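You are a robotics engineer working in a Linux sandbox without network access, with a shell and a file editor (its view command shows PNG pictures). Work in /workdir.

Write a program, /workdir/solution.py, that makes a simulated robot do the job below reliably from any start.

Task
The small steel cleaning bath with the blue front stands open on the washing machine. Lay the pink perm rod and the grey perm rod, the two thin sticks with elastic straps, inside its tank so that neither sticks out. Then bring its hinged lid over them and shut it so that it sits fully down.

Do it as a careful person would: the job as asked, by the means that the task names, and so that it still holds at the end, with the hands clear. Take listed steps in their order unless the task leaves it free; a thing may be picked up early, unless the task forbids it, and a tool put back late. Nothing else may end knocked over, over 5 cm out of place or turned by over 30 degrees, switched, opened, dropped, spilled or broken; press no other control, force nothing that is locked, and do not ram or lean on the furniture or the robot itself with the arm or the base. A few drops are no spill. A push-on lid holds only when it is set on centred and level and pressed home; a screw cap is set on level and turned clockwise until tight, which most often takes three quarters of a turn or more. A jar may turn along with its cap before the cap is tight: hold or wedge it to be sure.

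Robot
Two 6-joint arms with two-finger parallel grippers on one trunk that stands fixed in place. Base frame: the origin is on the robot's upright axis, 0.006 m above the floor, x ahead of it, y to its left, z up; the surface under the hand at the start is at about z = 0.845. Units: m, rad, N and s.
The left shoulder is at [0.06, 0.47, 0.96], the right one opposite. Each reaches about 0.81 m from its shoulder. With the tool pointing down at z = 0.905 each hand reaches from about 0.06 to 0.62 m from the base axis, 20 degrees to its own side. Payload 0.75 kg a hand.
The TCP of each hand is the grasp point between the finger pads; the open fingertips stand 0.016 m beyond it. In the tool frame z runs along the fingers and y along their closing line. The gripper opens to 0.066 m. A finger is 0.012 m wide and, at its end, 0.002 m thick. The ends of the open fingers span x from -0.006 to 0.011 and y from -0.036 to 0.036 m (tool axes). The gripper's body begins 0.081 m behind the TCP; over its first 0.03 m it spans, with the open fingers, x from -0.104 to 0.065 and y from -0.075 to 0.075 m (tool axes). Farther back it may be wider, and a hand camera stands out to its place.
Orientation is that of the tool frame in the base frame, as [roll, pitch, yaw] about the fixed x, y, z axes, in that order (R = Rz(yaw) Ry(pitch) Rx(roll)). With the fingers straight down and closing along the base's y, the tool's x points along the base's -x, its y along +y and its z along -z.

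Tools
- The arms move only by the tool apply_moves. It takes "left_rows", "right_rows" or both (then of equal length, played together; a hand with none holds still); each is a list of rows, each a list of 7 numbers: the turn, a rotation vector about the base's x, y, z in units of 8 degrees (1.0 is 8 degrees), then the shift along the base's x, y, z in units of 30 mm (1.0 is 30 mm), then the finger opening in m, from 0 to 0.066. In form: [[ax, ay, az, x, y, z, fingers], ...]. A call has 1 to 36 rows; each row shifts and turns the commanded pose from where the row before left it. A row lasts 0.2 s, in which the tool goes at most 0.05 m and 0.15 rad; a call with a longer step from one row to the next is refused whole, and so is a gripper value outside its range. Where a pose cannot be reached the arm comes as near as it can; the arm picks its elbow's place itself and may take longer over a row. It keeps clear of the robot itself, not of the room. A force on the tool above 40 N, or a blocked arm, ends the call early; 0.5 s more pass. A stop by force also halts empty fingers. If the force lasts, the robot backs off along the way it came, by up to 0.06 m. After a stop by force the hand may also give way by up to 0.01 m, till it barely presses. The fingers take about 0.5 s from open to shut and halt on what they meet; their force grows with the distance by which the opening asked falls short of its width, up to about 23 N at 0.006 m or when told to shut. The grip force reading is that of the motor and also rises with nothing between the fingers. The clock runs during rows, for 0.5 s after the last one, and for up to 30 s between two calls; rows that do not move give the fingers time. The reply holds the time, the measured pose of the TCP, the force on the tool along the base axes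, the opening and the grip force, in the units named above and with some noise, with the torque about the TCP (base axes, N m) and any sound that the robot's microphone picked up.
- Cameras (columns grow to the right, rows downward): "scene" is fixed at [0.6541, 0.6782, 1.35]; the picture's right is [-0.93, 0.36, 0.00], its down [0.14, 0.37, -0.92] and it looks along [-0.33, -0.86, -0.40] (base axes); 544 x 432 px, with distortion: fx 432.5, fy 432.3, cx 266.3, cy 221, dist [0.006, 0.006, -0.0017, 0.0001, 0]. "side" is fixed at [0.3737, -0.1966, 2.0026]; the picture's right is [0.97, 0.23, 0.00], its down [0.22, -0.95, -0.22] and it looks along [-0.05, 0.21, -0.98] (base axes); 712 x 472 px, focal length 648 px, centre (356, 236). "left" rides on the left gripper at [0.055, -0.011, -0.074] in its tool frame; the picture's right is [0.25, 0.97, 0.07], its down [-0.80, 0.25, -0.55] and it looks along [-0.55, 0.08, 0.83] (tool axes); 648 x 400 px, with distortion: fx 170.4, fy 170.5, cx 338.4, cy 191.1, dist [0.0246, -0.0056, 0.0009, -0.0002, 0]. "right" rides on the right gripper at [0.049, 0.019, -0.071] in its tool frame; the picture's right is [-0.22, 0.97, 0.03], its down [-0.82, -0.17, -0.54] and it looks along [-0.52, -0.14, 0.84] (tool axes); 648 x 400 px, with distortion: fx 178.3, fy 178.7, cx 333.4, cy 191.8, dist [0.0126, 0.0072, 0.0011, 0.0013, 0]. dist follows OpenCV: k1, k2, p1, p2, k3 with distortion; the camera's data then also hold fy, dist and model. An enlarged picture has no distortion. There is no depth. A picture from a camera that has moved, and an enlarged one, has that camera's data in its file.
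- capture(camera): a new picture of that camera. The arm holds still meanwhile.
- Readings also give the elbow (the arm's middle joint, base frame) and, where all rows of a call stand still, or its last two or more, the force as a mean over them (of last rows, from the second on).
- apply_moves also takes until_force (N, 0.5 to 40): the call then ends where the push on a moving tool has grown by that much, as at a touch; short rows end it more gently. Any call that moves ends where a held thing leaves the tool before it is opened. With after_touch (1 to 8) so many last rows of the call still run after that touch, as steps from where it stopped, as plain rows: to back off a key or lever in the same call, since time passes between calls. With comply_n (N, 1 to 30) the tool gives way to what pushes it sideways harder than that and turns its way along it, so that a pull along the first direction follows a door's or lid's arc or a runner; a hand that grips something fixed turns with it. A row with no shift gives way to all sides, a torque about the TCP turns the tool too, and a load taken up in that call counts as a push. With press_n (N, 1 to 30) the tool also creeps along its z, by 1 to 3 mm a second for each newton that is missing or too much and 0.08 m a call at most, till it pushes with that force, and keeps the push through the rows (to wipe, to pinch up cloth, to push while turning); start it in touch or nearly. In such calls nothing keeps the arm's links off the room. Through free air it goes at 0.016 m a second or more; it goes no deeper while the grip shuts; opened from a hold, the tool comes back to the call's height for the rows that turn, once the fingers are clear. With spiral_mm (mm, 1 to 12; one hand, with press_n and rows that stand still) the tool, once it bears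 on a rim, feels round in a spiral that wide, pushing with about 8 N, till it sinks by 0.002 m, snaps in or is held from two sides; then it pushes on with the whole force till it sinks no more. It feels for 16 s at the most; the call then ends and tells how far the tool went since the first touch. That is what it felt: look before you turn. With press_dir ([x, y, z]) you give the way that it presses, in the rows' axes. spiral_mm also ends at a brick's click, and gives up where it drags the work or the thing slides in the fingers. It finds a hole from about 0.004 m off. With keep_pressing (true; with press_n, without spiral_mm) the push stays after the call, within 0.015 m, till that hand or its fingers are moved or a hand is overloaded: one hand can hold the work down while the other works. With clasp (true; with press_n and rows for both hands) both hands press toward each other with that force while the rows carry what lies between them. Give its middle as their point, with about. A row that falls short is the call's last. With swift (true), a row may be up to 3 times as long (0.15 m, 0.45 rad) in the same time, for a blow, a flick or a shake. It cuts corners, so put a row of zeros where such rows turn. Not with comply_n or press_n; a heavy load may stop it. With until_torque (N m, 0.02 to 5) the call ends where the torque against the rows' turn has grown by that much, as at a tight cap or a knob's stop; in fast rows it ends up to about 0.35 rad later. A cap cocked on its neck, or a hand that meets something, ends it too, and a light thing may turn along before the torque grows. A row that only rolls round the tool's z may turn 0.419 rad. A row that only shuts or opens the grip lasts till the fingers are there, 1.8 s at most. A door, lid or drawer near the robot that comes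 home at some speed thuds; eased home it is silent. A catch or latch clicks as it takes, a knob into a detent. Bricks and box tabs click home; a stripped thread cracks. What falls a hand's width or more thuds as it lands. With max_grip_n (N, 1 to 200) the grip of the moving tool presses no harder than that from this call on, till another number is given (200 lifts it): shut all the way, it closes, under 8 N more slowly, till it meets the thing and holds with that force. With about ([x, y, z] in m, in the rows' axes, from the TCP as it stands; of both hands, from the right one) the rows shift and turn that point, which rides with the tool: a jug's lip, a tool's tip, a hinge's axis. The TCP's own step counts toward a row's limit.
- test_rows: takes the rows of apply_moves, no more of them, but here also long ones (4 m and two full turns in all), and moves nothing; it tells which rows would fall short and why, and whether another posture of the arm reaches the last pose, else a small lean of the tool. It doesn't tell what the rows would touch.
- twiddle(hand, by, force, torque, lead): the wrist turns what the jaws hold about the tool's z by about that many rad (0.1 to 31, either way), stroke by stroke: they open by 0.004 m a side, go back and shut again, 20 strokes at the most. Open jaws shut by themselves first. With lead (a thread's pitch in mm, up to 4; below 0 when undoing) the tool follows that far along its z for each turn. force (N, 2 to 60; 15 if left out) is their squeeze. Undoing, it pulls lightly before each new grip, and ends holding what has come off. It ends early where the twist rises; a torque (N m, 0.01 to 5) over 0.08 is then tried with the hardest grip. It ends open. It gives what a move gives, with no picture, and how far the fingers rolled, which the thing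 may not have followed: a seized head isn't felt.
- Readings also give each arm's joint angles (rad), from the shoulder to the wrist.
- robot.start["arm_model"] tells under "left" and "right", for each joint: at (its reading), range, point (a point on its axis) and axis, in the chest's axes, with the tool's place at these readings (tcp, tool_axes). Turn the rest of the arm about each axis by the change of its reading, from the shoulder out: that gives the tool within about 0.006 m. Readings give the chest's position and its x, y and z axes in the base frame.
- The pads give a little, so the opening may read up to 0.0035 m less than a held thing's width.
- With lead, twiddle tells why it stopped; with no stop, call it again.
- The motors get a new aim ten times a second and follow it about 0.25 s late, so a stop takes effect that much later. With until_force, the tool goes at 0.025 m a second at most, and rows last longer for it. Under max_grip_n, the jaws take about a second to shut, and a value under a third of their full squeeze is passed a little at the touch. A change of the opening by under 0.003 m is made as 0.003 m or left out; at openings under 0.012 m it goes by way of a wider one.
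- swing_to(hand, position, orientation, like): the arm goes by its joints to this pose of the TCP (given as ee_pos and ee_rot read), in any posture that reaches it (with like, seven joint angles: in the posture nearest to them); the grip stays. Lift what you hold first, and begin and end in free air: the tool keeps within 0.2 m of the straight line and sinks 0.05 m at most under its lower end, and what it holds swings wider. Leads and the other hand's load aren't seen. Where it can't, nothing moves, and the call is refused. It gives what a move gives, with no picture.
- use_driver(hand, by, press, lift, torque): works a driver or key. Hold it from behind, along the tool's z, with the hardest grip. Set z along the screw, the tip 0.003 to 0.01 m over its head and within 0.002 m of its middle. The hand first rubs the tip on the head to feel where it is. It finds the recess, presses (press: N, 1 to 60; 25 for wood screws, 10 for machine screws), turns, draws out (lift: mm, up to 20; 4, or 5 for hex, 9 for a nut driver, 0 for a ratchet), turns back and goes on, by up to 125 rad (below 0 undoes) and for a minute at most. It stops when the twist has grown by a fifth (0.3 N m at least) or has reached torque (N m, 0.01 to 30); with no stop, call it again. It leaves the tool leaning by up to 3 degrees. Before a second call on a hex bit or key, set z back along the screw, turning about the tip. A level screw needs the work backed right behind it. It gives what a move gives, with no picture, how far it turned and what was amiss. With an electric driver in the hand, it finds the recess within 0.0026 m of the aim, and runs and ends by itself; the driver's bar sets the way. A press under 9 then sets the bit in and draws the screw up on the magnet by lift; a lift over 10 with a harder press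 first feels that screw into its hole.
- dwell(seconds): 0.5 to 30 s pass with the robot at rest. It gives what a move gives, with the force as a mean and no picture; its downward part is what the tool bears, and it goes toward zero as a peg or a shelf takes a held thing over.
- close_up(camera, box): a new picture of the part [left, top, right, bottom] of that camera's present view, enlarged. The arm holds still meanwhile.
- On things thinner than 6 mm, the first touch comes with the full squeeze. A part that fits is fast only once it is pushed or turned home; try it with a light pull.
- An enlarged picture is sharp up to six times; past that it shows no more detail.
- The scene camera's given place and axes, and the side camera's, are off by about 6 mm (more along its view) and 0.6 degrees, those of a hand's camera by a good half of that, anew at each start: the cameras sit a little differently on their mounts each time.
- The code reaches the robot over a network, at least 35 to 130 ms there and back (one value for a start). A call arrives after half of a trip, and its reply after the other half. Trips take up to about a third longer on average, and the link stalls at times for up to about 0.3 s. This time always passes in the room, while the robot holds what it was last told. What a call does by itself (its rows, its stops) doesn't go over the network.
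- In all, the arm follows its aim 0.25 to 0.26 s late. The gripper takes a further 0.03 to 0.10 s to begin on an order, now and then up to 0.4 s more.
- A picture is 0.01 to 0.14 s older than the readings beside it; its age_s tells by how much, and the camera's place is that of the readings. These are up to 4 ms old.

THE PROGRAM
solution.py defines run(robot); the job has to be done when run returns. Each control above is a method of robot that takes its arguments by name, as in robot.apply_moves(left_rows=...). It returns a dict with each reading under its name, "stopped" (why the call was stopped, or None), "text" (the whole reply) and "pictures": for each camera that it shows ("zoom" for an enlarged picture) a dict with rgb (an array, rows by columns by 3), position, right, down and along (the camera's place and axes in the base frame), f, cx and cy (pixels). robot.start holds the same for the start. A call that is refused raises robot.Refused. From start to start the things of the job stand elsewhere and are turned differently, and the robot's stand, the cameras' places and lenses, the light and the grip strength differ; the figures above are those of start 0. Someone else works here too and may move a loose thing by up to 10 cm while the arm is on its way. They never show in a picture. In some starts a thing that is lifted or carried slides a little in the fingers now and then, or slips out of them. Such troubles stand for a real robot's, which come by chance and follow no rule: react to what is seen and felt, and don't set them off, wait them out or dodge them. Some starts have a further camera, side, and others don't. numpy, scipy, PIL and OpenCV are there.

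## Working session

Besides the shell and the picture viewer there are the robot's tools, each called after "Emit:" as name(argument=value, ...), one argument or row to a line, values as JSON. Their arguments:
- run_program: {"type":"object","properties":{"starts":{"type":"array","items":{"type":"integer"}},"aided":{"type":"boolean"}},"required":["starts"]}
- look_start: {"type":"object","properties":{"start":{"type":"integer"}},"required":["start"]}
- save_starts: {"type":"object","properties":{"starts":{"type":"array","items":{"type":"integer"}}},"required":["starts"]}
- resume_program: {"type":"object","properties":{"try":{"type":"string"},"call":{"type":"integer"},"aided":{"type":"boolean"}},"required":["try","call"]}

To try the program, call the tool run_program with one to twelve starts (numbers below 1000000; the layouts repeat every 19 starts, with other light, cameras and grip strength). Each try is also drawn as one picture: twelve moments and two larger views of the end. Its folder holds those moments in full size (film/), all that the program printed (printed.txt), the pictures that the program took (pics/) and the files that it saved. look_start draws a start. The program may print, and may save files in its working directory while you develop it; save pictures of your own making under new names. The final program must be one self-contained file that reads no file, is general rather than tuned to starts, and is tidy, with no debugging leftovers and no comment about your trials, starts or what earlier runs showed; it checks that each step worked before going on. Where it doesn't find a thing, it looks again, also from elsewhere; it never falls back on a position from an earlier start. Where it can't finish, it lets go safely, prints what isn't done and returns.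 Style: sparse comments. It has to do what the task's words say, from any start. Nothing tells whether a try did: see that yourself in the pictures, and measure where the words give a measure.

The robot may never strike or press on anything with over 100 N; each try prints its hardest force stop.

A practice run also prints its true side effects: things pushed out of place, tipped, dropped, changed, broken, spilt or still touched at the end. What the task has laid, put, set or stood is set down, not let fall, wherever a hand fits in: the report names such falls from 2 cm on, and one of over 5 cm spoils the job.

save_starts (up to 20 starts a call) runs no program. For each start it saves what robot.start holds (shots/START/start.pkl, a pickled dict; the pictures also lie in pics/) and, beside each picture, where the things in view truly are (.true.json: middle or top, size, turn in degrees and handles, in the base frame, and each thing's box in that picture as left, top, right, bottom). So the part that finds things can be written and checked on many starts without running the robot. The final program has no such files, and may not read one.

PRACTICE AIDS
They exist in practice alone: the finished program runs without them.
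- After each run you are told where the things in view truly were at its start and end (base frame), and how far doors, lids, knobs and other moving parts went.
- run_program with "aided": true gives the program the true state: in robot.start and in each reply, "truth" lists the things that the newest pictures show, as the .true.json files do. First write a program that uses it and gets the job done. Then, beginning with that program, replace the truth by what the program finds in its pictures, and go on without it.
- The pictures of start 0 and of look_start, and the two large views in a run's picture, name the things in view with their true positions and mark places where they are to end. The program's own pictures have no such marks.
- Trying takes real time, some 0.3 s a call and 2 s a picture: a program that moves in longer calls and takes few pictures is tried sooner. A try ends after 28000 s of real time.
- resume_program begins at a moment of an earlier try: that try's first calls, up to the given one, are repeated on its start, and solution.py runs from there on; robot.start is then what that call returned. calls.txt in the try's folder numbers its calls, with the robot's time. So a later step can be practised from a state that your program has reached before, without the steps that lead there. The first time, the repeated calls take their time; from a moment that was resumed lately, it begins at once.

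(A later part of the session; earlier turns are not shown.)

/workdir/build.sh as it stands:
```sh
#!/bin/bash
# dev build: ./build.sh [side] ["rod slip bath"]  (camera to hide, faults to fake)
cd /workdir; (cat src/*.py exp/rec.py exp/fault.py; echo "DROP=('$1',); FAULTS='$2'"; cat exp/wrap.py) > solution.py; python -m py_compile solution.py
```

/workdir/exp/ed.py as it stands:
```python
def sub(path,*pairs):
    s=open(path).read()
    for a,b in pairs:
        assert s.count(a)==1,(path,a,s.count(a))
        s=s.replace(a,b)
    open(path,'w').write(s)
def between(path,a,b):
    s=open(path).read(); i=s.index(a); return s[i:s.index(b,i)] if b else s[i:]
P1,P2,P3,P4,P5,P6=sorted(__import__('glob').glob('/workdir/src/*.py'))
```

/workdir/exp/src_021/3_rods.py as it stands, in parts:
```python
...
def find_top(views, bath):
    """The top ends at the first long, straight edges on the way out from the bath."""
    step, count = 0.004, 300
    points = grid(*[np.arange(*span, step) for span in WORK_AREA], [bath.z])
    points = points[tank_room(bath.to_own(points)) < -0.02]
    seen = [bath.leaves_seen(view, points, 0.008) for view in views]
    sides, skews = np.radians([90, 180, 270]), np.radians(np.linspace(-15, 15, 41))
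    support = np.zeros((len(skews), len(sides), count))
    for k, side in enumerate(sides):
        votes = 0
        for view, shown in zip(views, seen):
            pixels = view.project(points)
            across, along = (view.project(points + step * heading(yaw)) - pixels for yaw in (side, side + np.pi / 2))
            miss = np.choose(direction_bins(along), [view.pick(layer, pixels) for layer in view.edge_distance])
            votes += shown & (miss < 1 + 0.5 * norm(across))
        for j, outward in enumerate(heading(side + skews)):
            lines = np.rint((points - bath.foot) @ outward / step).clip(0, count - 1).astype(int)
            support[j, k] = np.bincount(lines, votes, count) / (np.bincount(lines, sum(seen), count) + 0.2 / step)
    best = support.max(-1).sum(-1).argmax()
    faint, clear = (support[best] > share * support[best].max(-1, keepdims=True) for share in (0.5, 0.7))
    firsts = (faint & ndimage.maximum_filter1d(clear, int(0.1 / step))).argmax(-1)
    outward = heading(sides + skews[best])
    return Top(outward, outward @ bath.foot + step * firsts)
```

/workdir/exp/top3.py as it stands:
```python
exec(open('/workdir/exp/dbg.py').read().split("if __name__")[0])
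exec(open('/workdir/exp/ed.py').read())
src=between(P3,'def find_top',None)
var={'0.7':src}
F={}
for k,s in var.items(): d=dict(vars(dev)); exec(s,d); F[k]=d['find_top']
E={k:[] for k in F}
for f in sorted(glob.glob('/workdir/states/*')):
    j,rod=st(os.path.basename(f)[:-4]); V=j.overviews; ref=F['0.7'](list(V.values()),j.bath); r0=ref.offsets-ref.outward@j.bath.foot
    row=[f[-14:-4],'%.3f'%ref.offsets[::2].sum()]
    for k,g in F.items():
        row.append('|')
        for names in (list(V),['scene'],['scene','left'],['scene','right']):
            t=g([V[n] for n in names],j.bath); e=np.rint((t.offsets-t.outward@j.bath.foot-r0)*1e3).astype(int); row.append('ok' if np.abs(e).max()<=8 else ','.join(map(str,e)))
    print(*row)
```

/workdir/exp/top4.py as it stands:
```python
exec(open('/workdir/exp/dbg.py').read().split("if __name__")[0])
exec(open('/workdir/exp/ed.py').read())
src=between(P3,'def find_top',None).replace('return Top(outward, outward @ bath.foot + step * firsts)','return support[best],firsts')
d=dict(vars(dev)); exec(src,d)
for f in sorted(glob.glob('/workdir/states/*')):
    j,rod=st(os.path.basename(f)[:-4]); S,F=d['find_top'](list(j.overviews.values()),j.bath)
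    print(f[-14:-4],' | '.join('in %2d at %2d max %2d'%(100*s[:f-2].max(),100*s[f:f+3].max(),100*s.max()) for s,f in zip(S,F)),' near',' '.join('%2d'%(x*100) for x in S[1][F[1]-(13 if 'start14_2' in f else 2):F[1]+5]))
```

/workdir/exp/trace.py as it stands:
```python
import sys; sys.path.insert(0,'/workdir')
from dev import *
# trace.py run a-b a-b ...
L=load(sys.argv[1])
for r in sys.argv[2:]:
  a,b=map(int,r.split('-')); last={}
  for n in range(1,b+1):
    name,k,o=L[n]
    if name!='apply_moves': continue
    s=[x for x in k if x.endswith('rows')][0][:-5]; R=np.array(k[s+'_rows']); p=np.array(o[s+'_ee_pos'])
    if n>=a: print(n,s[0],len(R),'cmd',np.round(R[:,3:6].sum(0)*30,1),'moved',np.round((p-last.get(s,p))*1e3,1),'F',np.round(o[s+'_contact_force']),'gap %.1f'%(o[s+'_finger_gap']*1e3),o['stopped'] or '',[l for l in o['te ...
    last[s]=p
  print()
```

```bash
cd /workdir && cat src/6_job.py
```

```text
# ---------------------------------------------------------------- the job

MAX_ROUNDS, MAX_SETBACKS = 14, 7
SHUT, HALF_OPEN, OPEN = np.radians([2, 46, 69])
FAINT_ROD, SURE_ROD = {"pink": 0.2, "grey": 0.42}, {"pink": 0.4, "grey": 0.56}
SEARCH_SPOTS = [(0.42, 0.22), (0.62, 0.18), (0.33, 0.04), (0.45, 0.38), (0.66, 0.02), (0.66, 0.36)]
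NO_LOAD = np.zeros((0, 3))
NARROW_BERTH, WIDE_BERTH = 0.04, 0.1


def note(*words):
    pass


def lookout(arm, point=None):
    """A high posture that faces a point, or straight ahead."""
    ahead = X if point is None else point - arm.model.shoulder
    return np.array([arm.model.sense * np.arctan2(ahead[1], ahead[0]), -0.35, 1.25, 0, 1.9, 0])


def raise_arm(arm, point=None):
    arm.follow(np.linspace(arm.joints, lookout(arm, point), 15), 0.04)


class Job:
    def __init__(self, robot):
        self.rig = Rig(robot)
        self.scene = None
        self.surveyed = False
        self.overviews = {}
        self.busy = None  # the arm that is over the top
        self.held = None  # the grip in which it holds a rod
        self.transfers = {}  # by colour, the last one begun
        self.released = set()  # colours let go inside the tank

    @property
    def bath(self):
        return self.scene.bath

    # ---- getting about

    def nearest_arm(self, point):
        return min(self.rig.arms, key=lambda arm: norm(point - arm.model.shoulder))

    def other_arm(self, arm):
        return next(other for other in self.rig.arms if other is not arm)

    def engage(self, arm):
        """Only one arm at a time is over the top."""
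        if self.busy not in (None, arm):
            self.busy.follow(plan_route(self.busy, self.scene, lookout(self.busy), NO_LOAD)[0], 0.04)
            if self.busy.opening < WIDE_OPEN:
                self.busy.set_opening(WIDE_OPEN)
        self.busy = arm

    def travel(self, arm, pose, load=NO_LOAD, berth=-np.inf):
        """Go to a pose, or as far toward it as leaves the hand that berth. Look at the bath before getting near it."""
        self.engage(arm)
        if np.abs(arm.joints_for(*pose) - arm.joints).max() > 0.35:
            arm.leave_posture()
        postures, room = plan_route(arm, self.scene, arm.joints_for(*pose), load)
        if room.min() < min(room[0], room[-1], 0.02) - 0.012:
            raise Setback(f"the {arm.name} arm finds no clear way")
        pause, end = (max([0, *np.flatnonzero(room > least)]) for least in (WIDE_BERTH, berth))
        if pause:
            arm.follow(postures[:pause + 1])
        if end > pause:
            self.watch_bath()
            arm.follow(postures[pause:end + 1])

    def back_off(self):
        """After a setback: free the hand, keep a rod that it holds, and see where the bath is."""
        arm = self.busy
        if arm:
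            if self.held and not arm.holds_rod:
                self.held = None
                arm.set_opening(np.clip(arm.gap + 0.008, RELEASE_GAP, WIDE_OPEN))
            place, axes = arm.true_pose
            if place[2] < self.bath.z + 0.3:
                arm.rise(0.045 * (Z - axes[:, 2]))
            if not self.held:
                self.engage(None)
        if self.surveyed:
            self.follow_bath()

    def persist(self, step, *arguments):
        """Repeat a step till it reports success."""
        setbacks, troubled = 0, False
        for _ in range(MAX_ROUNDS):
            try:
                if troubled:
                    self.back_off()
                troubled = False
                if setbacks >= MAX_SETBACKS:
                    break
                if step(*arguments):
                    return True
            except (Setback, self.rig.robot.Refused) as setback:
                print("Setback:", setback)
                note("SETBACK", setback)
                setbacks, troubled = setbacks + getattr(setback, "weight", 1), True
        return False

    # ---- the bath

    def place_bath(self, bath, views):
        self.scene, self.overviews = Scene(bath, self.scene and self.scene.top), {}
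        self.map_top(*views)

    def find_bath(self):
        """Find the bath from afar. The hands look too where one camera is all there is, or in doubt."""
        views = [camera.look() for camera in self.rig.fixed_cameras]
        found = len(views) > 1 and not self.scene and locate_bath(views)
        if not found:
            for arm in self.rig.arms:
                raise_arm(arm, LIKELY_BATH.top)
                views.append(arm.camera.look(LIKELY_BATH.top, 0.3))
                raise_arm(arm)
            found = locate_bath(views)
        if not found:
            raise NotFound("the bath is not to be seen")
        note("bath", found[0], [edge_match(found[0], view) for view in found[1]])
        self.place_bath(*found)

    def survey(self):
        """Find the bath, then fit it and all cameras to each other by close views."""
        self.busy = None
        for camera in self.rig.fixed_cameras:
            camera.forget()
        for arm in self.rig.arms:
            arm.forget()
            raise_arm(arm)
        self.find_bath()
        views = [camera.look(self.bath.top, 0.22) for camera in self.rig.fixed_cameras]
        for arm in self.rig.arms:
            self.travel(arm, plan_look(arm, self.scene, self.bath.top, distances=(0.34, 0.5)))
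            views.append(arm.camera.look(self.bath.top, 0.28))
        bath, views = refine_bath([self.bath], views) or (self.bath, views)
        note("bath", bath, [edge_match(bath, view) for view in views])
        if not all(shows_bath(view, bath) for view in views if view.camera.arm):
            raise Setback("the hands do not see the bath where it should be")
        for k, view in enumerate(views):
            if view.camera.arm:
                view.camera.arm.calibrate(view, bath.top)
            else:
                view.camera.learn(view)
                views[k] = self.overviews[view.camera.name].fixed(view.fix)
        self.place_bath(bath, views)
        self.surveyed = True
        return True

    def bath_has_moved(self):
        views = [self.rig.fixed_cameras[-1].look(self.bath.top, 0.3)]
        stayed, fitted = fit_bath(self.bath, views, self.bath, SAME_BATH, (3, 3, 2, 2))
        note("watch", *edge_match(stayed, *fitted))
        if edge_match(stayed, *fitted)[0] > 0.65:
            return False
        found, refitted = track_bath(self.bath, views)
        note("track", found, evidence(found, refitted), evidence(stayed, fitted))
        gain = evidence(found, refitted) - max(evidence(stayed, fitted), 0)
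        return gain > 0.15 and found.shift_from(self.bath) > 0.008

    def watch_bath(self):
        if self.surveyed and self.bath_has_moved():
            raise Setback("the bath is not where it was")

    def follow_bath(self, *hand_views):
        """Find the bath anew if it has been moved, and measure its lid."""
        if self.bath_has_moved():
            views = [camera.look() for camera in self.rig.fixed_cameras]
            self.place_bath(*track_bath(self.bath, views))
        views = [camera.look(self.bath.top, 0.2) for camera in self.rig.fixed_cameras]
        self.scene.bath = measure_lid(self.bath, [*views, *hand_views])
        note("follow", self.bath)

    def sight_bath(self, arm, point=None, radius=0.18):
        """Learn the hand's error from how its camera sees the bath. Returns the view, or None if it doesn't fit."""
        view = arm.camera.look(self.bath.top if point is None else point, radius)
        bath, view = register(self.bath, view)
        note("register", arm.name, *edge_match(bath, view), np.degrees(view.fix[:3]), view.fix[3:] * 1e3)
        if not shows_bath(view, bath):
            return None
        if norm(view.fix / view.slack) > 2.5:
            self.watch_bath()
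        arm.calibrate(view, self.bath.top)
        note("zeros", np.degrees(arm.zeros), arm.base_shift * 1e3)
        return view

    def check_bath(self, arm):
        view = self.sight_bath(arm)
        if not view:
            raise Setback(f"the {arm.name} hand does not see the bath where it should be")
        return view

    def map_top(self, *views):
        self.overviews.update({view.camera.name: view for view in views})
        views = list(self.overviews.values())
        if len(views) > 2 or not self.scene.top:
            self.scene.top = find_top(views, self.bath)
        self.scene.mugs = find_mugs(views, self.bath)
        self.scene.unfit = cloud(find_unfit(views, self.bath) + ROD_HEIGHT * Z)
        note("mugs", self.scene.mugs, "top", self.scene.top.offsets, self.scene.top.offsets[::2].sum())

    # ---- finding the rods

    def search_views(self):
        self.engage(None)
        for camera in reversed(self.rig.fixed_cameras):
            view = camera.look()
            self.map_top(view)
            yield view, vec(0.5, 0, self.bath.z + ROD_HEIGHT), 0.45
        for (x, y), side in itertools.product(SEARCH_SPOTS, (1, -1)):
            spot = vec(x, side * y, self.bath.z + ROD_HEIGHT)
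            arm = self.nearest_arm(spot)
            self.travel(arm, plan_look(arm, self.scene, spot, distances=(0.42, 0.55)))
            yield arm.camera.look(spot, 0.2), spot, 0.25

    def sight_rod(self, camera, rod, radius=0.14, reach=0.075):
        """Look closely for a rod near where it should be."""
        view = camera.look(rod.middle, radius)
        for seen in search_rod(view, self.bath, rod.colour, rod.middle, reach):
            note("spot", camera.name, seen)
            if seen.match < FAINT_ROD[rod.colour]:
                break
            if rod.colour == "pink" or lies_on_top(view, self.bath, seen):
                return Sighting(view, seen, 0.018 if camera.arm else 0.006)
        return None

    def sight_rod_again(self, rod, earlier):
        """Look at a rod with the nearer hand, from another side than in the earlier sightings."""
        arm = self.nearest_arm(rod.middle)
        self.travel(arm, plan_look(arm, self.scene, rod.middle, earlier))
        overview = self.sight_bath(arm, (rod.middle + self.bath.top) / 2, 0.3)
        if overview:
            self.map_top(overview)
        sighting = self.sight_rod(arm.camera, rod)
        if not sighting or abs(wrap(sighting.rod.yaw - rod.yaw, np.pi)) > 0.4:
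            return None
        return replace(sighting, doubt=0.008) if overview else sighting

    def find_rod(self, colour):
        """Two sightings that agree on where the rod lies."""
        doubtful = []
        for view, centre, reach in self.search_views():
            firsts = []
            for guess in search_rod(view, self.bath, colour, centre, reach):
                if guess.match > FAINT_ROD[colour] and not any(first.rod.match > 0.7 for first in firsts):
                    firsts += filter(None, [self.sight_rod(view.camera, guess, reach=0.03)])
            for first in sorted(firsts, key=lambda sighting: -sighting.rod.match)[:2]:
                second = self.sight_rod_again(first.rod, [view.origin] if view.camera.arm else [])
                if second and merged([first, second]).match > SURE_ROD[colour]:
                    return [first, second]
                if second and colour not in self.released:
                    doubtful.append([first, second])
        return max(doubtful, key=lambda pair: merged(pair).match, default=None)

    def map_cord(self, sightings):
        """Map the cord round a rod, from up to two more sides where it is near."""
        rod, eyes = merged(sightings), [sighting.view.origin for sighting in sightings]
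        while True:
            self.scene.cord = cloud(find_cord([sighting.aligned(rod.middle) for sighting in sightings], self.bath, rod))
            note("cord", self.scene.cord.n, cloud_distance(self.scene.cord, rod.points, 1).min())
            if len(eyes) == 4 or norm((self.scene.cord.data - rod.middle)[:, :2]).min() > 0.07:
                return
            sightings = [*sightings, *filter(None, [self.sight_rod_again(rod, eyes)])]
            eyes.append(self.busy.lens_pose[0])

    def tank_views(self, spot):
        if self.busy:
            yield self.sight_bath(self.busy)
        eyes = []
        for arm in sorted(self.rig.arms * 2, key=lambda arm: arm is not self.busy):
            self.travel(arm, plan_look(arm, self.scene, spot, eyes, (0.24, 0.45)))
            view = self.check_bath(arm)
            eyes.append(view.origin)
            yield view

    def see_in_tank(self, colour):
        """Whether the rod is seen afloat with both ends within the tank's walls."""
        middle = self.bath.foot + FLOAT_LEVEL * Z
        spot = vec(*self.transfers[colour].middle[:2], middle[2])
        for view in filter(None, self.tank_views((spot + middle) / 2)):
            for centre, reach in ((spot, 0.02), (middle, 0.07)):
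                for rod in search_rod(view, self.bath, colour, centre, reach):
                    note("in tank", rod, spot)
                    if rod.match > 0.44 and tank_room(self.bath.to_own(rod.points)).min() > 0:
                        self.scene.laid = cloud(rod.points)
                        return True
        return False

    # ---- moving the rods

    def next_transfer(self, colour, arm, price, least):
        handed_over = colour in self.transfers and not self.transfers[colour].into_tank and not self.held
        return plan_transfer(arm, self.other_arm(arm), self.scene, price, least, not handed_over)

    def choose_transfer(self, rod):
        plans = []
        for arm in self.rig.arms:
            if norm((rod.middle - arm.model.shoulder)[:2]) < 0.78:
                price, least = grip_prices(arm, self.scene, rod)
                if least < TOO_HARD:
                    plans.append(self.next_transfer(rod.colour, arm, price, least))
        plans = [plan for plan in plans if plan.cost < TOO_HARD]
        if not plans:
            raise Setback(f"neither arm can take the {rod.colour} rod to the tank")
        return min(plans, key=lambda plan: plan.cost)

    def line_up(self, arm, rod, grip):
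        """Bring the hand over the rod by its own camera, and return the reach down to it."""
        _, yaw, lean = plan_grasp(arm, self.scene, rod, grip)
        grasp = reach_for(grip, rod.middle, yaw, lean)
        self.travel(arm, grasp.hover)
        for tolerance in (0.04, 0.018, 0.012):
            arm.settle(*grasp.hover)
            sighting = self.sight_rod(arm.camera, rod, 0.085, 0.04)
            miss = norm(sighting.rod.middle - rod.middle) if sighting else np.inf
            if miss > tolerance or abs(wrap(sighting.rod.yaw - yaw, np.pi)) > 0.25:
                raise Setback(f"the {rod.colour} rod is not where it was")
            note("hover off", (sighting.rod.middle - rod.middle) * 1e3, np.degrees(wrap(sighting.rod.yaw - yaw, np.pi)), "lean", np.degrees(lean), "fix", sighting.aligned(rod.middle).fix[3:] * 1e3)
            arm.camera.learn(sighting.aligned(rod.middle))
            yaw += wrap(sighting.rod.yaw - yaw, np.pi)
            grasp = reach_for(grip, rod.middle, yaw, lean)
            if miss < 0.006:
                break
        return grasp

    def pick_up(self, rod, arm, grip):
        grasp = self.line_up(arm, rod, grip)
        self.watch_bath()
        self.scene.failed_reaches.append(grasp)
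        arm.set_opening(GRASP_GAP)
        tip_drop = abs(grasp.axes[2, 1]) * GRASP_GAP / 2  # of the lower fingertip, when the hand leans
        left = arm.lower(grasp, 0.018 - tip_drop) - tip_drop
        note("touch", left)
        if left > 0.022:
            raise Setback(f"the fingers do not get down to the {rod.colour} rod")
        self.held = grip
        arm.set_opening(0, 0.7 * tip_drop)
        note("gap", arm.gap)
        if not arm.holds_rod:
            raise Setback(f"the {rod.colour} rod is not between the fingers")
        self.scene.failed_reaches.pop()
        slide = plan_slide(arm, self.scene, grasp, grip)
        if slide.any():
            note("slide", slide)
            arm.rise(slide + 0.004 * Z)
        arm.rise(1.3 * grasp.lift)

    def lay_down(self, plan):
        arm, drop = plan.arm, plan.drop
        if plan.into_tank:
            self.travel(arm, drop.hover, plan.grip.points, NARROW_BERTH)
            self.sight_bath(arm)
        self.travel(arm, drop.hover, plan.grip.points)
        arm.settle(*drop.hover)
        self.scene.failed_reaches.append(drop)
        if plan.into_tank:
            self.check_bath(arm)
        if not arm.holds_rod:
            raise Setback("the rod has slipped out")
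        left = arm.lower(drop, 0 if plan.into_tank else 0.025)
        note("drop left", left, (arm.true_pose[0] - drop.place) * 1e3, "gap", arm.gap)
        if left > 0.02:
            raise Setback("the rod does not get down to its place")
        if left < -0.013:
            raise Setback("there is nothing under the rod")
        self.scene.failed_reaches.pop()
        arm.set_opening(RELEASE_GAP)
        self.held = None
        arm.rise(drop.lift)
        arm.set_opening(WIDE_OPEN)

    def stow(self, colour):
        """Bring a rod one move nearer to lying in the tank, and tell whether it does."""
        if self.bath.lid < OPEN:
            raise NotFound("there is no way into the tank past its lid")
        if self.held:
            plan = self.next_transfer(colour, self.busy, self.held.change_cost, 0)
        elif colour in self.transfers and self.transfers[colour].into_tank and self.see_in_tank(colour):
            return True
        elif sightings := self.find_rod(colour):
            self.released.discard(colour)
            self.map_cord(sightings)
            note("rod", merged(sightings))
            plan = self.choose_transfer(merged(sightings))
            self.pick_up(merged(sightings), plan.arm, plan.grip)
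        elif colour in self.released:
            print(f"The {colour} rod was let go inside the tank. It can't be made out there, but lies nowhere else.")
            return True
        else:
            raise NotFound(f"the {colour} rod is not to be seen")
        note("plan", plan.arm.name, plan.into_tank, plan.cost, plan.middle, "room", self.scene.top.room(plan.middle))
        self.transfers[colour] = plan
        self.lay_down(plan)
        if plan.into_tank:
            self.released.add(colour)
        return False

    def clear_hands(self):
        """Set down what is still held and take the arms away."""
        if self.held:
            self.lay_down(plan_onto_top(self.busy, self.scene, self.held.change_cost))
        self.engage(None)
        return True

    # ---- the lid

    def push_lid(self):
        """Push the lid part of the way, or home, and tell whether it is seen to be fully down."""
        end = HALF_OPEN if self.bath.lid > OPEN else 0
        cost, arm, poses = cheapest(plan_stroke(arm, self.scene, end) for arm in self.rig.arms)
        note("stroke", arm.name, cost)
        if cost > TOO_HARD:
            raise Setback("neither arm can reach the lid")
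        self.travel(arm, plan_look(arm, self.scene, self.bath.top))
        self.check_bath(arm)
        arm.set_opening(0)
        self.travel(arm, poses[0])
        arm.settle(*poses[0])
        self.watch_bath()
        for pose in poses[1:-2]:
            arm.steer(*pose)
        if end:
            arm.steer(*poses[-2])
        else:
            arm.lower(Reach(*poses[-2], 0.02 * Z), 0.03, 0.01)
            note("lid left", arm.true_pose[0][2] - poses[-2][0][2])
        arm.rise(poses[-1][0] - poses[-2][0])
        self.scene.bath = replace(self.bath, lid=end)
        hand_views = []
        if end == 0:
            self.travel(arm, plan_look(arm, self.scene, self.bath.top + 0.01 * Z, [self.bath.top + Z]))
            hand_views += filter(None, [self.sight_bath(arm)])
        self.engage(None)
        self.follow_bath(*hand_views)
        if self.bath.lid > (OPEN if end else SHUT):
            raise Setback(f"the lid still stands at {np.degrees(self.bath.lid):.0f} degrees")
        return end == 0


def run(robot):
    job = Job(robot)
    outside = ["pink", "grey"]
    if job.persist(job.survey):
        for colour in ("pink", "grey"):
            if job.persist(job.stow, colour):
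                outside.remove(colour)
            elif not job.persist(job.clear_hands):
                break
        if not outside and not job.persist(job.stow, "pink"):  # it has to be there still
            outside.append("pink")
    shut = not outside and job.persist(job.push_lid)
    if not job.persist(job.clear_hands):
        print("Not done: the hands are not clear.")
    for colour in outside:
        print(f"Not done: the {colour} rod is not in the tank.")
    print("Both rods lie in the tank and the lid is shut." if shut else "Not done: the lid is not fully shut.")
```

```bash
cd /workdir && export OMP_NUM_THREADS=1 OPENBLAS_NUM_THREADS=1 && python - <<'E'
exec(open('/workdir/exp/ed.py').read())
sub(P3,("""    faint, clear = (support[best] > share * support[best].max(-1, keepdims=True) for share in (0.5, 0.7))
""","""    strongest = support[best].max(-1, keepdims=True).clip(max=0.48)
    faint, clear = (support[best] > share * strongest for share in (0.5, 0.7))
"""))
E
./build.sh; cat exp/dbg.py | head -30; time python exp/top3.py; python exp/top4.py | cut -c1-170
```

```text
import sys; sys.path.insert(0,'/workdir')
from dev import *
import dev
class R: pass
def st(f):
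    j,rod=pickle.load(open(glob.glob(f'/workdir/states/*{f}*')[0],'rb'))
    for v in j.overviews.values(): v.edge_distance=v._edge_distance()
    j.map_top(); return j,rod
def rect(v,b):
    xs=np.arange(0.9,0.2,-0.002); ys=np.arange(0.5,-0.5,-0.002); P=vec(xs[:,None],ys[None,:],b.z)
    px=v.project(P).astype('f4'); im=cv2.remap(rgb(v),px,None,cv2.INTER_LINEAR)
    e=cv2.remap(v.edge_distance.min(0),px,None,cv2.INTER_LINEAR,borderValue=9)<.7
    im[e]=im[e]*.5+(0,127,0); s=~b.leaves_seen(v,P,.008); im[s]=im[s]*.5+(0,0,90)
    return im
if __name__=='__main__':
    j,rod=st('435639'); I=[rect(v,j.bath) for v in j.overviews.values()]
    j,rod=st('972852_26'); im=rect(j.overviews['scene'],j.bath)
    for p in j.scene.unfit.data: cv2.circle(im,(int((0.5-p[1])/.002),int((0.9-p[0])/.002)),1,(255,0,0),-1)
    for p in j.scene.cord.data: cv2.circle(im,(int((0.5-p[1])/.002),int((0.9-p[0])/.002)),0,(255,255,0),-1)
    mont(I+[im],4,'/workdir/v/a.png'); print(j.scene.mugs)
    om=dev.minimise
    def m(*a,**k):
        r=om(*a,**k); print('   %.1f'%r[0],np.round(r[1],3)); return r
    L,Rr=j.rig.arms
    price,least=grip_prices(L,j.scene,rod); print('least',least)
    on=plan_into_tank(Rr,j.scene,lambda g:2*g.cost); print('onward',on.cost,on.grip)
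    print('direct',plan_into_tank(L,j.scene,price).cost)
    dev.minimise=m
    plan_onto_top(L,j.scene,price,on)
t446527_23 0.588 | ok -196,12,0 ok -236,12,0
rt60223_17 0.592 | ok -4,0,12 ok ok
t117287_23 0.592 | ok -260,84,20 ok ok
t187933_27 0.592 | ok ok ok ok
t667374_30 0.592 | ok 4,4,-12 ok 4,0,-12
rt90294_18 0.592 | ok 8,8,-16 4,12,-20 ok
rt13615_28 0.596 | ok -8,12,-4 ok ok
t177658_28 0.592 | ok ok ok ok
t335028_28 0.596 | ok ok ok ok
t341353_33 0.584 | ok ok 0,12,4 ok
t435639_24 0.588 | ok -148,0,-4 ok -144,0,0
t466729_32 0.584 | ok 0,4,16 ok ok
t475314_29 0.588 | ok -28,152,20 ok ok
t591014_29 0.592 | ok 12,4,-12 -4,28,16 ok
t600947_31 0.592 | ok -116,4,0 -116,4,0 ok
t658962_29 0.596 | ok -16,72,-144 ok ok
t818770_32 0.600 | ok -16,4,-4 ok ok
t829887_21 0.580 | ok 184,20,16 188,24,8 ok
972852_119 0.588 | ok ok ok ok
t972852_26 0.596 | ok ok ok ok
t972852_65 0.592 | ok ok ok ok
start14_24 0.592 | ok ok ok ok
t190014_47 0.592 | ok 4,96,-88 0,104,-92 ok
start33_24 0.592 | ok 188,4,8 ok 188,4,4
t380033_24 0.588 | ok 0,0,-272 0,-4,-20 ok
t570052_24 0.592 | ok ok ok ok
t972852_23 0.592 | ok ok ok ok
t446527_23 in 15 at 60 max 60 | in 11 at 44 max 55 | in 12 at 55 max 64  near  1  7 29 40 44 43 36
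rt60223_17 in 16 at 65 max 65 | in  7 at 50 max 50 | in 19 at 50 max 57  near  2  6 29 50 39 25 26
t117287_23 in 14 at 62 max 62 | in  6 at 46 max 46 | in  5 at 62 max 62  near  2 13 26 39 46 23 24
t187933_27 in 10 at 63 max 63 | in 10 at 53 max 53 | in 17 at 71 max 74  near  1  3 38 53 36 30 29
t667374_30 in 18 at 68 max 68 | in  9 at 39 max 43 | in 15 at 58 max 66  near  7 20 38 39 34 39 25
rt90294_18 in 11 at 55 max 55 | in  9 at 51 max 60 | in 18 at 65 max 65  near  1 15 32 42 51 46 39
rt13615_28 in 14 at 64 max 64 | in  8 at 33 max 52 | in 13 at 73 max 73  near  7 12 24 25 33 50 52
t177658_28 in 16 at 48 max 48 | in  9 at 61 max 61 | in 14 at 68 max 72  near  1  2 26 61 54 49 43
t335028_28 in 20 at 42 max 42 | in  9 at 49 max 54 | in 16 at 57 max 57  near  1 16 49 38 21 17 38
t341353_33 in 11 at 55 max 55 | in 10 at 46 max 46 | in 13 at 61 max 61  near 11 18 37 46 40 28 40
t435639_24 in 31 at 49 max 49 | in  7 at 61 max 61 | in 14 at 56 max 56  near  0  9 57 61 51 51 44
t466729_32 in 11 at 72 max 72 | in 17 at 63 max 63 | in 15 at 43 max 57  near  2  0 27 57 63 27 16
t475314_29 in 15 at 75 max 75 | in  3 at 25 max 46 | in 19 at 46 max 57  near  3 17 24 25 17 19 35
t591014_29 in 11 at 29 max 31 | in  8 at 35 max 47 | in  6 at 60 max 64  near 10 16 32 35 35 34 47
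t600947_31 in 30 at 72 max 72 | in 13 at 51 max 51 | in 10 at 55 max 58  near  3 13 25 51 38 29 35
t658962_29 in 14 at 53 max 53 | in 11 at 53 max 53 | in 13 at 52 max 64  near  1 10 38 53 31 12 15
t818770_32 in 12 at 61 max 61 | in 10 at 56 max 56 | in 12 at 50 max 50  near  0  3 24 41 56 38 43
t829887_21 in 21 at 56 max 56 | in  7 at 45 max 45 | in 18 at 32 max 47  near  0 13 38 45 38 38 41
972852_119 in 15 at 57 max 57 | in  6 at 40 max 40 | in 12 at 47 max 47  near  5 14 27 40 39 33 29
t972852_26 in 12 at 49 max 49 | in  4 at 39 max 39 | in 10 at 45 max 54  near  1  5 23 39 34 26 22
t972852_65 in 14 at 56 max 56 | in  4 at 40 max 40 | in 11 at 45 max 52  near  1  5 21 40 35 26 20
start14_24 in 14 at 51 max 51 | in  6 at 38 max 57 | in  7 at 54 max 54  near  2  1  0  0  0  0  0  0  0  0  0  1 20 30 37 38 34 29
t190014_47 in 13 at 68 max 68 | in  4 at 36 max 48 | in 11 at 57 max 62  near  0 16 34 36 35 29 25
start33_24 in 13 at 47 max 47 | in  6 at 54 max 54 | in 10 at 64 max 64  near  0  6 33 52 54 45 47
t380033_24 in 12 at 46 max 46 | in  5 at 40 max 40 | in 11 at 66 max 66  near  6 19 31 40 39 30 32
t570052_24 in 12 at 56 max 56 | in  6 at 47 max 47 | in  9 at 60 max 65  near  3 14 38 47 40 37 31
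t972852_23 in 14 at 50 max 50 | in  7 at 38 max 38 | in 12 at 45 max 51  near  2 10 24 38 31 26 25
real	0m46.125s
user	0m44.913s
sys	0m0.949s
```

```bash
cd /workdir; python exp/trace.py 021_start190014 108-122 | cut -c1-230; for d in runs/021_*; do echo $d; grep -E "hover off|touch|gap |SETBACK|plan " $d/log.txt | cut -c1-150; done
```

```text
108 r 4 cmd [ -6.8  10.7 -20.8] moved [-6.3 10.2 -0.3] F [ -4. -13.   1.] gap 65.9  
111 r 4 cmd [0. 0. 0.] moved [-0.4  0.2  0.1] F [ -4. -15.   0.] gap 35.9  
112 r 5 cmd [  8.2  -3.2 -20.7] moved [  5.1   0.2 -15.9] F [1. 8. 7.] gap 35.9  
113 r 4 cmd [  3.5  -0.4 -12.1] moved [  3.6  -0.1 -11.6] F [ 2. 10.  6.] gap 35.9  
114 r 3 cmd [ 1.5 -0.1 -6.3] moved [ 2.4 -1.1 -7.4] F [1. 4. 6.] gap 35.9  
115 r 3 cmd [ 0.7  1.6 -3.1] moved [ 2.3  0.8 -3.4] F [ -4. -13.   3.] gap 36.1  
116 r 3 cmd [-1.9  0.9 -3.9] moved [0.  0.  0.1] F [1. 7. 8.] gap 35.9  
117 r 3 cmd [-0.7  0.9 -3.1] moved [-0.1  0.3 -0.2] F [ 3. 17. 13.] gap 35.5  
118 r 1 cmd [0.  0.  4.4] moved [-0.1  0.  -0.1] F [-2. -8.  5.] gap 35.3  
119 r 4 cmd [ 0.   0.  -6.3] moved [-0.8  2.2  1.7] F [ 5. 22. 16.] gap 0.0  
120 r 4 cmd [0. 0. 0.] moved [-0.5  0.3  0.4] F [-2. -5. -1.] gap 19.9  
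121 r 4 cmd [-4.5  2.9 38.5] moved [-4.7 -1.7 -0.3] F [ 3.  6. -6.] gap 19.9  
122 r 4 cmd [-3.8 -0.3 29.3] moved [-3.9  0.8 31.4] F [ 9. 31.  0.] gap 19.9  

runs/021_start14
 28 193s hover off [-1.7 -0.6  0. ] 0.2724 lean 0 fix [1.7 0.3 2.6]
 39 212s touch 0.004144
 40 214s gap 0.011
 44 224s plan left False 6.738 [0.325 0.076 0.861] room 0.07262
 54 260s drop left 0.003994 [-0.6  0.1  4. ] gap 0.011
 81 396s hover off [-7.6  3.   0. ] 0.15 lean -30 fix [ 7.6 -2.9 -0.2]
 83 400s hover off [-0.02  -0.094  0.   ] -0.1652 lean -30 fix [0.02  0.094 0.   ]
 93 416s touch -0.001749
 94 418s gap 0.011
102 435s plan right True 5.048 [ 0.42  -0.036  0.95 ] room 0.1129
119 491s drop left -6.739e-05 [ 0.673 -0.262 -0.067] gap 0.0113
145 590s hover off [-0.236 -0.558  0.   ] -0.0292 lean 0 fix [ 0.147  0.451 -0.549]
158 612s touch -0.003703
159 614s gap 0.0113
163 624s plan right True 0.5735 [ 0.399 -0.046  0.95 ] room 0.09094
178 673s drop left -0.001269 [ 0.056 -0.523 -1.269] gap 0.011
runs/021_start190014
 13  61s SETBACK the hands do not see the bath where it should be
 50 293s hover off [3.4 0.8 0. ] 1.181 lean 0 fix [-3.5 -0.5 -3.7]
 64 314s touch -0.008969
 65 317s gap 0.0113
 69 327s plan left False 8.497 [0.349 0.057 0.86 ] room 0.04291
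 81 369s drop left -0.003816 [ 1.4 -2.1 -3.8] gap 0.0111
107 501s hover off [-3.   9.5  0. ] 0.6556 lean -30 fix [ 4.4 -8.3 -2.8]
109 505s hover off [-0.012  0.4    0.   ] -0.242 lean -30 fix [ 0.59  -0.04  -1.048]
118 519s touch 0.0005625
119 521s gap 0
119 521s SETBACK the pink rod is not between the fingers
147 655s hover off [-4.2 10.7  0. ] -0.3708 lean -30 fix [ 5.9 -9.4 -3.3]
149 659s hover off [0.123 0.982 0.   ] 0.5944 lean -30 fix [-1.9 -2.   3.2]
158 682s touch 0.004456
159 685s gap 0.0113
167 704s plan right True 7.835 [ 0.392 -0.041  0.949] room 0.07446
182 757s drop left 0.00036 [0.857 0.698 0.36 ] gap 0.0113
204 847s hover off [-6.2 -3.   0. ] 0.186 lean 0 fix [6.3 3.1 0.3]
206 851s hover off [-0.108 -0.161  0.   ] -0.07919 lean 0 fix [0.123 0.169 0.092]
218 872s touch 0.0001927
219 875s gap 0.0111
223 885s plan right True 0.4915 [ 0.461 -0.029  0.949] room 0.1446
239 938s drop left -0.003634 [-0.3 -1.4 -3.6] gap 0.0111
runs/021_start33
 28 205s hover off [1.4 2.  0. ] -0.196 lean 0 fix [-1.4 -2.  -0.2]
 40 224s touch -0.001355
 41 226s gap 0.0111
 45 235s plan left False 10.16 [0.336 0.054 0.863] room 0.03828
 57 273s drop left -0.001278 [ 0.794 -1.096 -1.278] gap 0.0111
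 83 390s hover off [-4.3  5.4  0. ] 0.08566 lean -22 fix [ 4.7 -5.1 -1. ]
 85 394s hover off [-0.256 -0.145  0.   ] -0.04963 lean -22 fix [0.153 0.091 0.225]
 94 407s touch 0.00484
 95 409s gap 0.0114
 99 418s plan right True 7.89 [ 0.378 -0.035  0.951] room 0.07187
115 469s drop left -0.0003258 [-1.9  0.5 -0.3] gap 0.0113
133 535s hover off [-7.4 -2.8  0. ] -0.7427 lean 0 fix [7.8 3.  2. ]
135 540s hover off [-0.328 -0.281  0.   ] -0.2556 lean 0 fix [0.387 0.308 0.36 ]
145 555s touch 0.004591
146 558s gap 0.0111
150 568s plan right True 0.5084 [ 0.453 -0.022  0.951] room 0.1482
165 617s drop left 0.0003447 [-0.368 -0.621  0.345] gap 0.0111
runs/021_start380033
 28 213s hover off [-3.   0.8  0. ] -0.154 lean 0 fix [ 3.  -0.7 -0.5]
 39 230s touch 0.002666
 40 232s gap 0.0112
 44 242s plan left False 9.873 [0.33  0.092 0.859] room 0.0341
 55 287s drop left 0.003954 [ 1.1 -0.4  4. ] gap 0.0112
 82 430s hover off [-0.8 10.6  0. ] 0.7667 lean -30 fix [ 2.9 -7.1 -3.9]
 85 435s hover off [0.426 0.059 0.   ] 0.2112 lean -30 fix [ 0.104  0.728 -0.98 ]
 95 451s touch -0.0005424
 96 453s gap 0.0112
104 471s plan right True 3.922 [ 0.4   -0.031  0.948] room 0.09214
121 522s drop left -0.001279 [-0.362  0.774 -1.279] gap 0.0112
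139 596s hover off [-3.6  4.6  0. ] -0.6015 lean 0 fix [ 3.6 -4.6  0. ]
150 615s touch -0.0002633
151 618s gap 0.0112
155 627s plan right True 0.6144 [ 0.456 -0.023  0.948] room 0.1451
172 686s drop left -0.0008322 [-0.066 -0.839 -0.832] gap 0.0112
runs/021_start570052
 28 207s hover off [-0.2 -2.2  0. ] -0.7111 lean 0 fix [-1.3  1.2  4.1]
 39 224s touch 0.002346
 40 226s gap 0.0112
 44 236s plan left False 11.18 [0.334 0.2   0.859] room 0.04986
 56 267s drop left -0.0009647 [ 0.137 -0.579 -0.965] gap 0.0112
 79 371s hover off [-2.6 -2.6  0. ] 1.84 lean 7 fix [2.6 2.6 0. ]
 90 392s touch -0.000249
 91 395s gap 0.0124
 95 404s plan right True 4.832 [ 0.423 -0.018  0.948] room 0.1208
111 459s drop left -0.0008135 [-0.107  0.107 -0.814] gap 0.0121
128 523s hover off [0.3 4.  0. ] -0.2363 lean 0 fix [-0.4 -4.3 -1. ]
140 542s touch -0.002895
141 545s gap 0.0112
145 555s plan right True 0.9441 [ 0.386 -0.055  0.948] room 0.07963
161 608s drop left 0.0005337 [0.81  0.374 0.534] gap 0.0112
runs/021_start972852
 27 188s hover off [-6.9  8.3  0. ] 0.02923 lean 0 fix [ 7.9 -7.1 -4.2]
 29 192s hover off [ 0.29  -0.341  0.   ] -0.2752 lean 0 fix [-0.005  0.598 -1.086]
 40 211s touch 0.001987
 41 213s gap 0.0111
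 45 223s plan left False 8.398 [0.368 0.071 0.851] room 0.06647
 55 261s drop left 0.01004 [ 0.2  1.2 10. ] gap 0.0111
 83 376s hover off [ 6.5 -1.1  0. ] 1.224 lean -7 fix [-6.5  1.1  0. ]
 85 380s hover off [-0.35 -0.05  0.  ] -0.0652 lean -7 fix [0.35 0.05 0.  ]
 96 397s touch 0.003142
 97 399s gap 0.0126
105 417s plan right True 7.042 [ 0.426 -0.015  0.939] room 0.1135
122 466s drop left -0.003239 [-0.1 -1.9 -3.2] gap 0.0126
143 543s hover off [-7.1  5.   0. ] -6.262 lean 7 fix [ 7.1 -3.5 -3.6]
145 547s hover off [-1.067 -1.02   0.   ] 0.4032 lean 7 fix [ 0.7 -0.4  3.6]
156 565s touch 0.0006132
157 567s gap 0.0112
161 576s plan right True 1.668 [ 0.463 -0.017  0.939] room 0.1503
176 627s drop left 0.001082 [ 0.103 -0.66   1.082] gap 0.0112
```

```bash
cd /workdir && grep -E "^ *(9[0-9]|1[0-5][0-9]) " runs/021_start190014/log.txt | grep -E " rod |hover|spot" | cut -c1-200; sed -n 105,122p runs/021_start190014/calls.txt | cut -c1-160; sed -n 1,16p runs/021_start190014/log.txt | cut -c1-260
```

```text
 90 402s spot side <pink [0.349 0.051 0.86 ] 104 h36.6 m0.88>
 95 417s spot left <pink [0.346 0.053 0.86 ] 104 h37.5 m0.78>
 98 430s spot left <pink [0.345 0.053 0.86 ] 104 h37.2 m0.82>
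101 443s spot left <pink [0.344 0.058 0.86 ] 104 h37.4 m0.67>
101 443s rod <pink [0.348 0.052 0.86 ] 104 h36.6 m0.83>
107 501s spot right <pink [0.345 0.061 0.86 ] 105 h39.5 m0.76>
107 501s hover off [-3.   9.5  0. ] 0.6556 lean -30 fix [ 4.4 -8.3 -2.8]
109 505s spot right <pink [0.348 0.052 0.86 ] 105 h38.7 m0.75>
109 505s hover off [-0.012  0.4    0.   ] -0.242 lean -30 fix [ 0.59  -0.04  -1.048]
119 521s SETBACK the pink rod is not between the fingers
131 549s spot side <pink [0.355 0.054 0.86 ] 105 h36.4 m0.89>
136 564s spot left <pink [0.355 0.053 0.86 ] 104 h36.6 m0.79>
139 577s spot left <pink [0.352 0.056 0.86 ] 104 h37.2 m0.81>
142 591s spot left <pink [0.353 0.057 0.86 ] 105 h38.2 m0.76>
142 591s rod <pink [0.355 0.054 0.86 ] 105 h36.4 m0.84>
147 655s spot right <pink [0.351 0.064 0.86 ] 104 h39.8 m0.70>
147 655s hover off [-4.2 10.7  0. ] -0.3708 lean -30 fix [ 5.9 -9.4 -3.3]
149 659s spot right <pink [0.355 0.055 0.86 ] 105 h36.8 m0.62>
149 659s hover off [0.123 0.982 0.   ] 0.5944 lean -30 fix [-1.9 -2.   3.2]
105 309.3 s apply_moves
106 310.7 s apply_moves
107 310.8 s close_up
108 313.0 s apply_moves
109 313.1 s close_up
110 314.1 s close_up
111 315.8 s apply_moves
112 317.4 s apply_moves
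113 318.8 s apply_moves
114 320.1 s apply_moves
115 321.3 s apply_moves
116 322.5 s apply_moves
117 323.7 s apply_moves
118 324.5 s apply_moves
119 325.9 s apply_moves
120 328.4 s apply_moves
121 329.8 s apply_moves
122 331.2 s apply_moves
  4  20s bath <bath [ 0.433 -0.079  0.846] 25.4 lid 102.7> ((0.8287 3.565) (0.7482 2.685))
  4  21s mugs () top [ 0.174 -0.324  0.418] 0.592
 13  61s bath <bath [ 0.426 -0.065  0.848] 25.6 lid 101.7> ((0.8127 3.575) (0.825 2.667) (0.4778 2.852) (0.6179 3.191))
 13  61s SETBACK the hands do not see the bath where it should be
 25 117s bath <bath [ 0.418 -0.048  0.852] 25.3 lid 100.7> ((0.7532 3.571) (0.7608 2.678) (0.679 1.905) (0.7072 3.168))
 25 118s mugs ([0.776 0.196 0.852]) top [ 0.214 -0.312  0.382] 0.596
 33 166s bath <bath [ 0.418 -0.049  0.853] 25.4 lid 100.8> ((0.7835 3.774) (0.8507 2.685) (0.6991 2.383) (0.6914 3.478))
 33 167s mugs () top [ 0.203 -0.31   0.389] 0.592
 35 180s mugs () top [ 0.203 -0.31   0.389] 0.592
 36 182s spot side <pink [0.399 0.198 0.86 ] 19 h37.5 m0.93>
 38 192s register left 0.7539 0.4569 [-0.197  0.021 -0.188] [-0.4  0.9  4.1]
 38 192s zeros [-0.29   0.511  0.277 -1.016  0.052 -0.092] [ 2.9 -6.  -8.5]
 38 192s mugs () top [ 0.207 -0.31   0.389] 0.596
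 39 198s spot left <pink [0.388 0.199 0.86 ] 19 h38.4 m0.86>
 39 198s cord 1804 0.0502
 41 208s register left 0.661 1.651 [-0.679  0.099  1.175] [ 7.   0.4 -1.3]
```

```bash
cd /workdir && cat exp/trace.py | head -30; cat exp/rec.py | head -50
```

```text
import sys; sys.path.insert(0,'/workdir')
from dev import *
# trace.py run a-b a-b ...
L=load(sys.argv[1])
for r in sys.argv[2:]:
  a,b=map(int,r.split('-')); last={}
  for n in range(1,b+1):
    name,k,o=L[n]
    if name!='apply_moves': continue
    s=[x for x in k if x.endswith('rows')][0][:-5]; R=np.array(k[s+'_rows']); p=np.array(o[s+'_ee_pos'])
    if n>=a: print(n,s[0],len(R),'cmd',np.round(R[:,3:6].sum(0)*30,1),'moved',np.round((p-last.get(s,p))*1e3,1),'F',np.round(o[s+'_contact_force']),'gap %.1f'%(o[s+'_finger_gap']*1e3),o['stopped'] or '',[l for l in o['text'].split('\n') if 'sound' in l or 'heard' in l] or '')
    last[s]=p
  print()

import pickle as _pk
class Rec:
    def __init__(s,r,drop=()):
        s.r=r; s.Refused=r.Refused; s.n=0; s.start=dict(r.start); s.start['pictures']={k:v for k,v in r.start['pictures'].items() if k not in drop}
        s.f=open('rec.pkl','wb'); _pk.dump(('start',{},s.start),s.f); s.truth=r.start.get('truth')
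    def __getattr__(s,n):
        def f(**k):
            o=getattr(s.r,n)(**k); s.n+=1; _pk.dump((n,k,o),s.f); s.f.flush(); s.truth=o.get('truth',s.truth)
            return o
        return f
```

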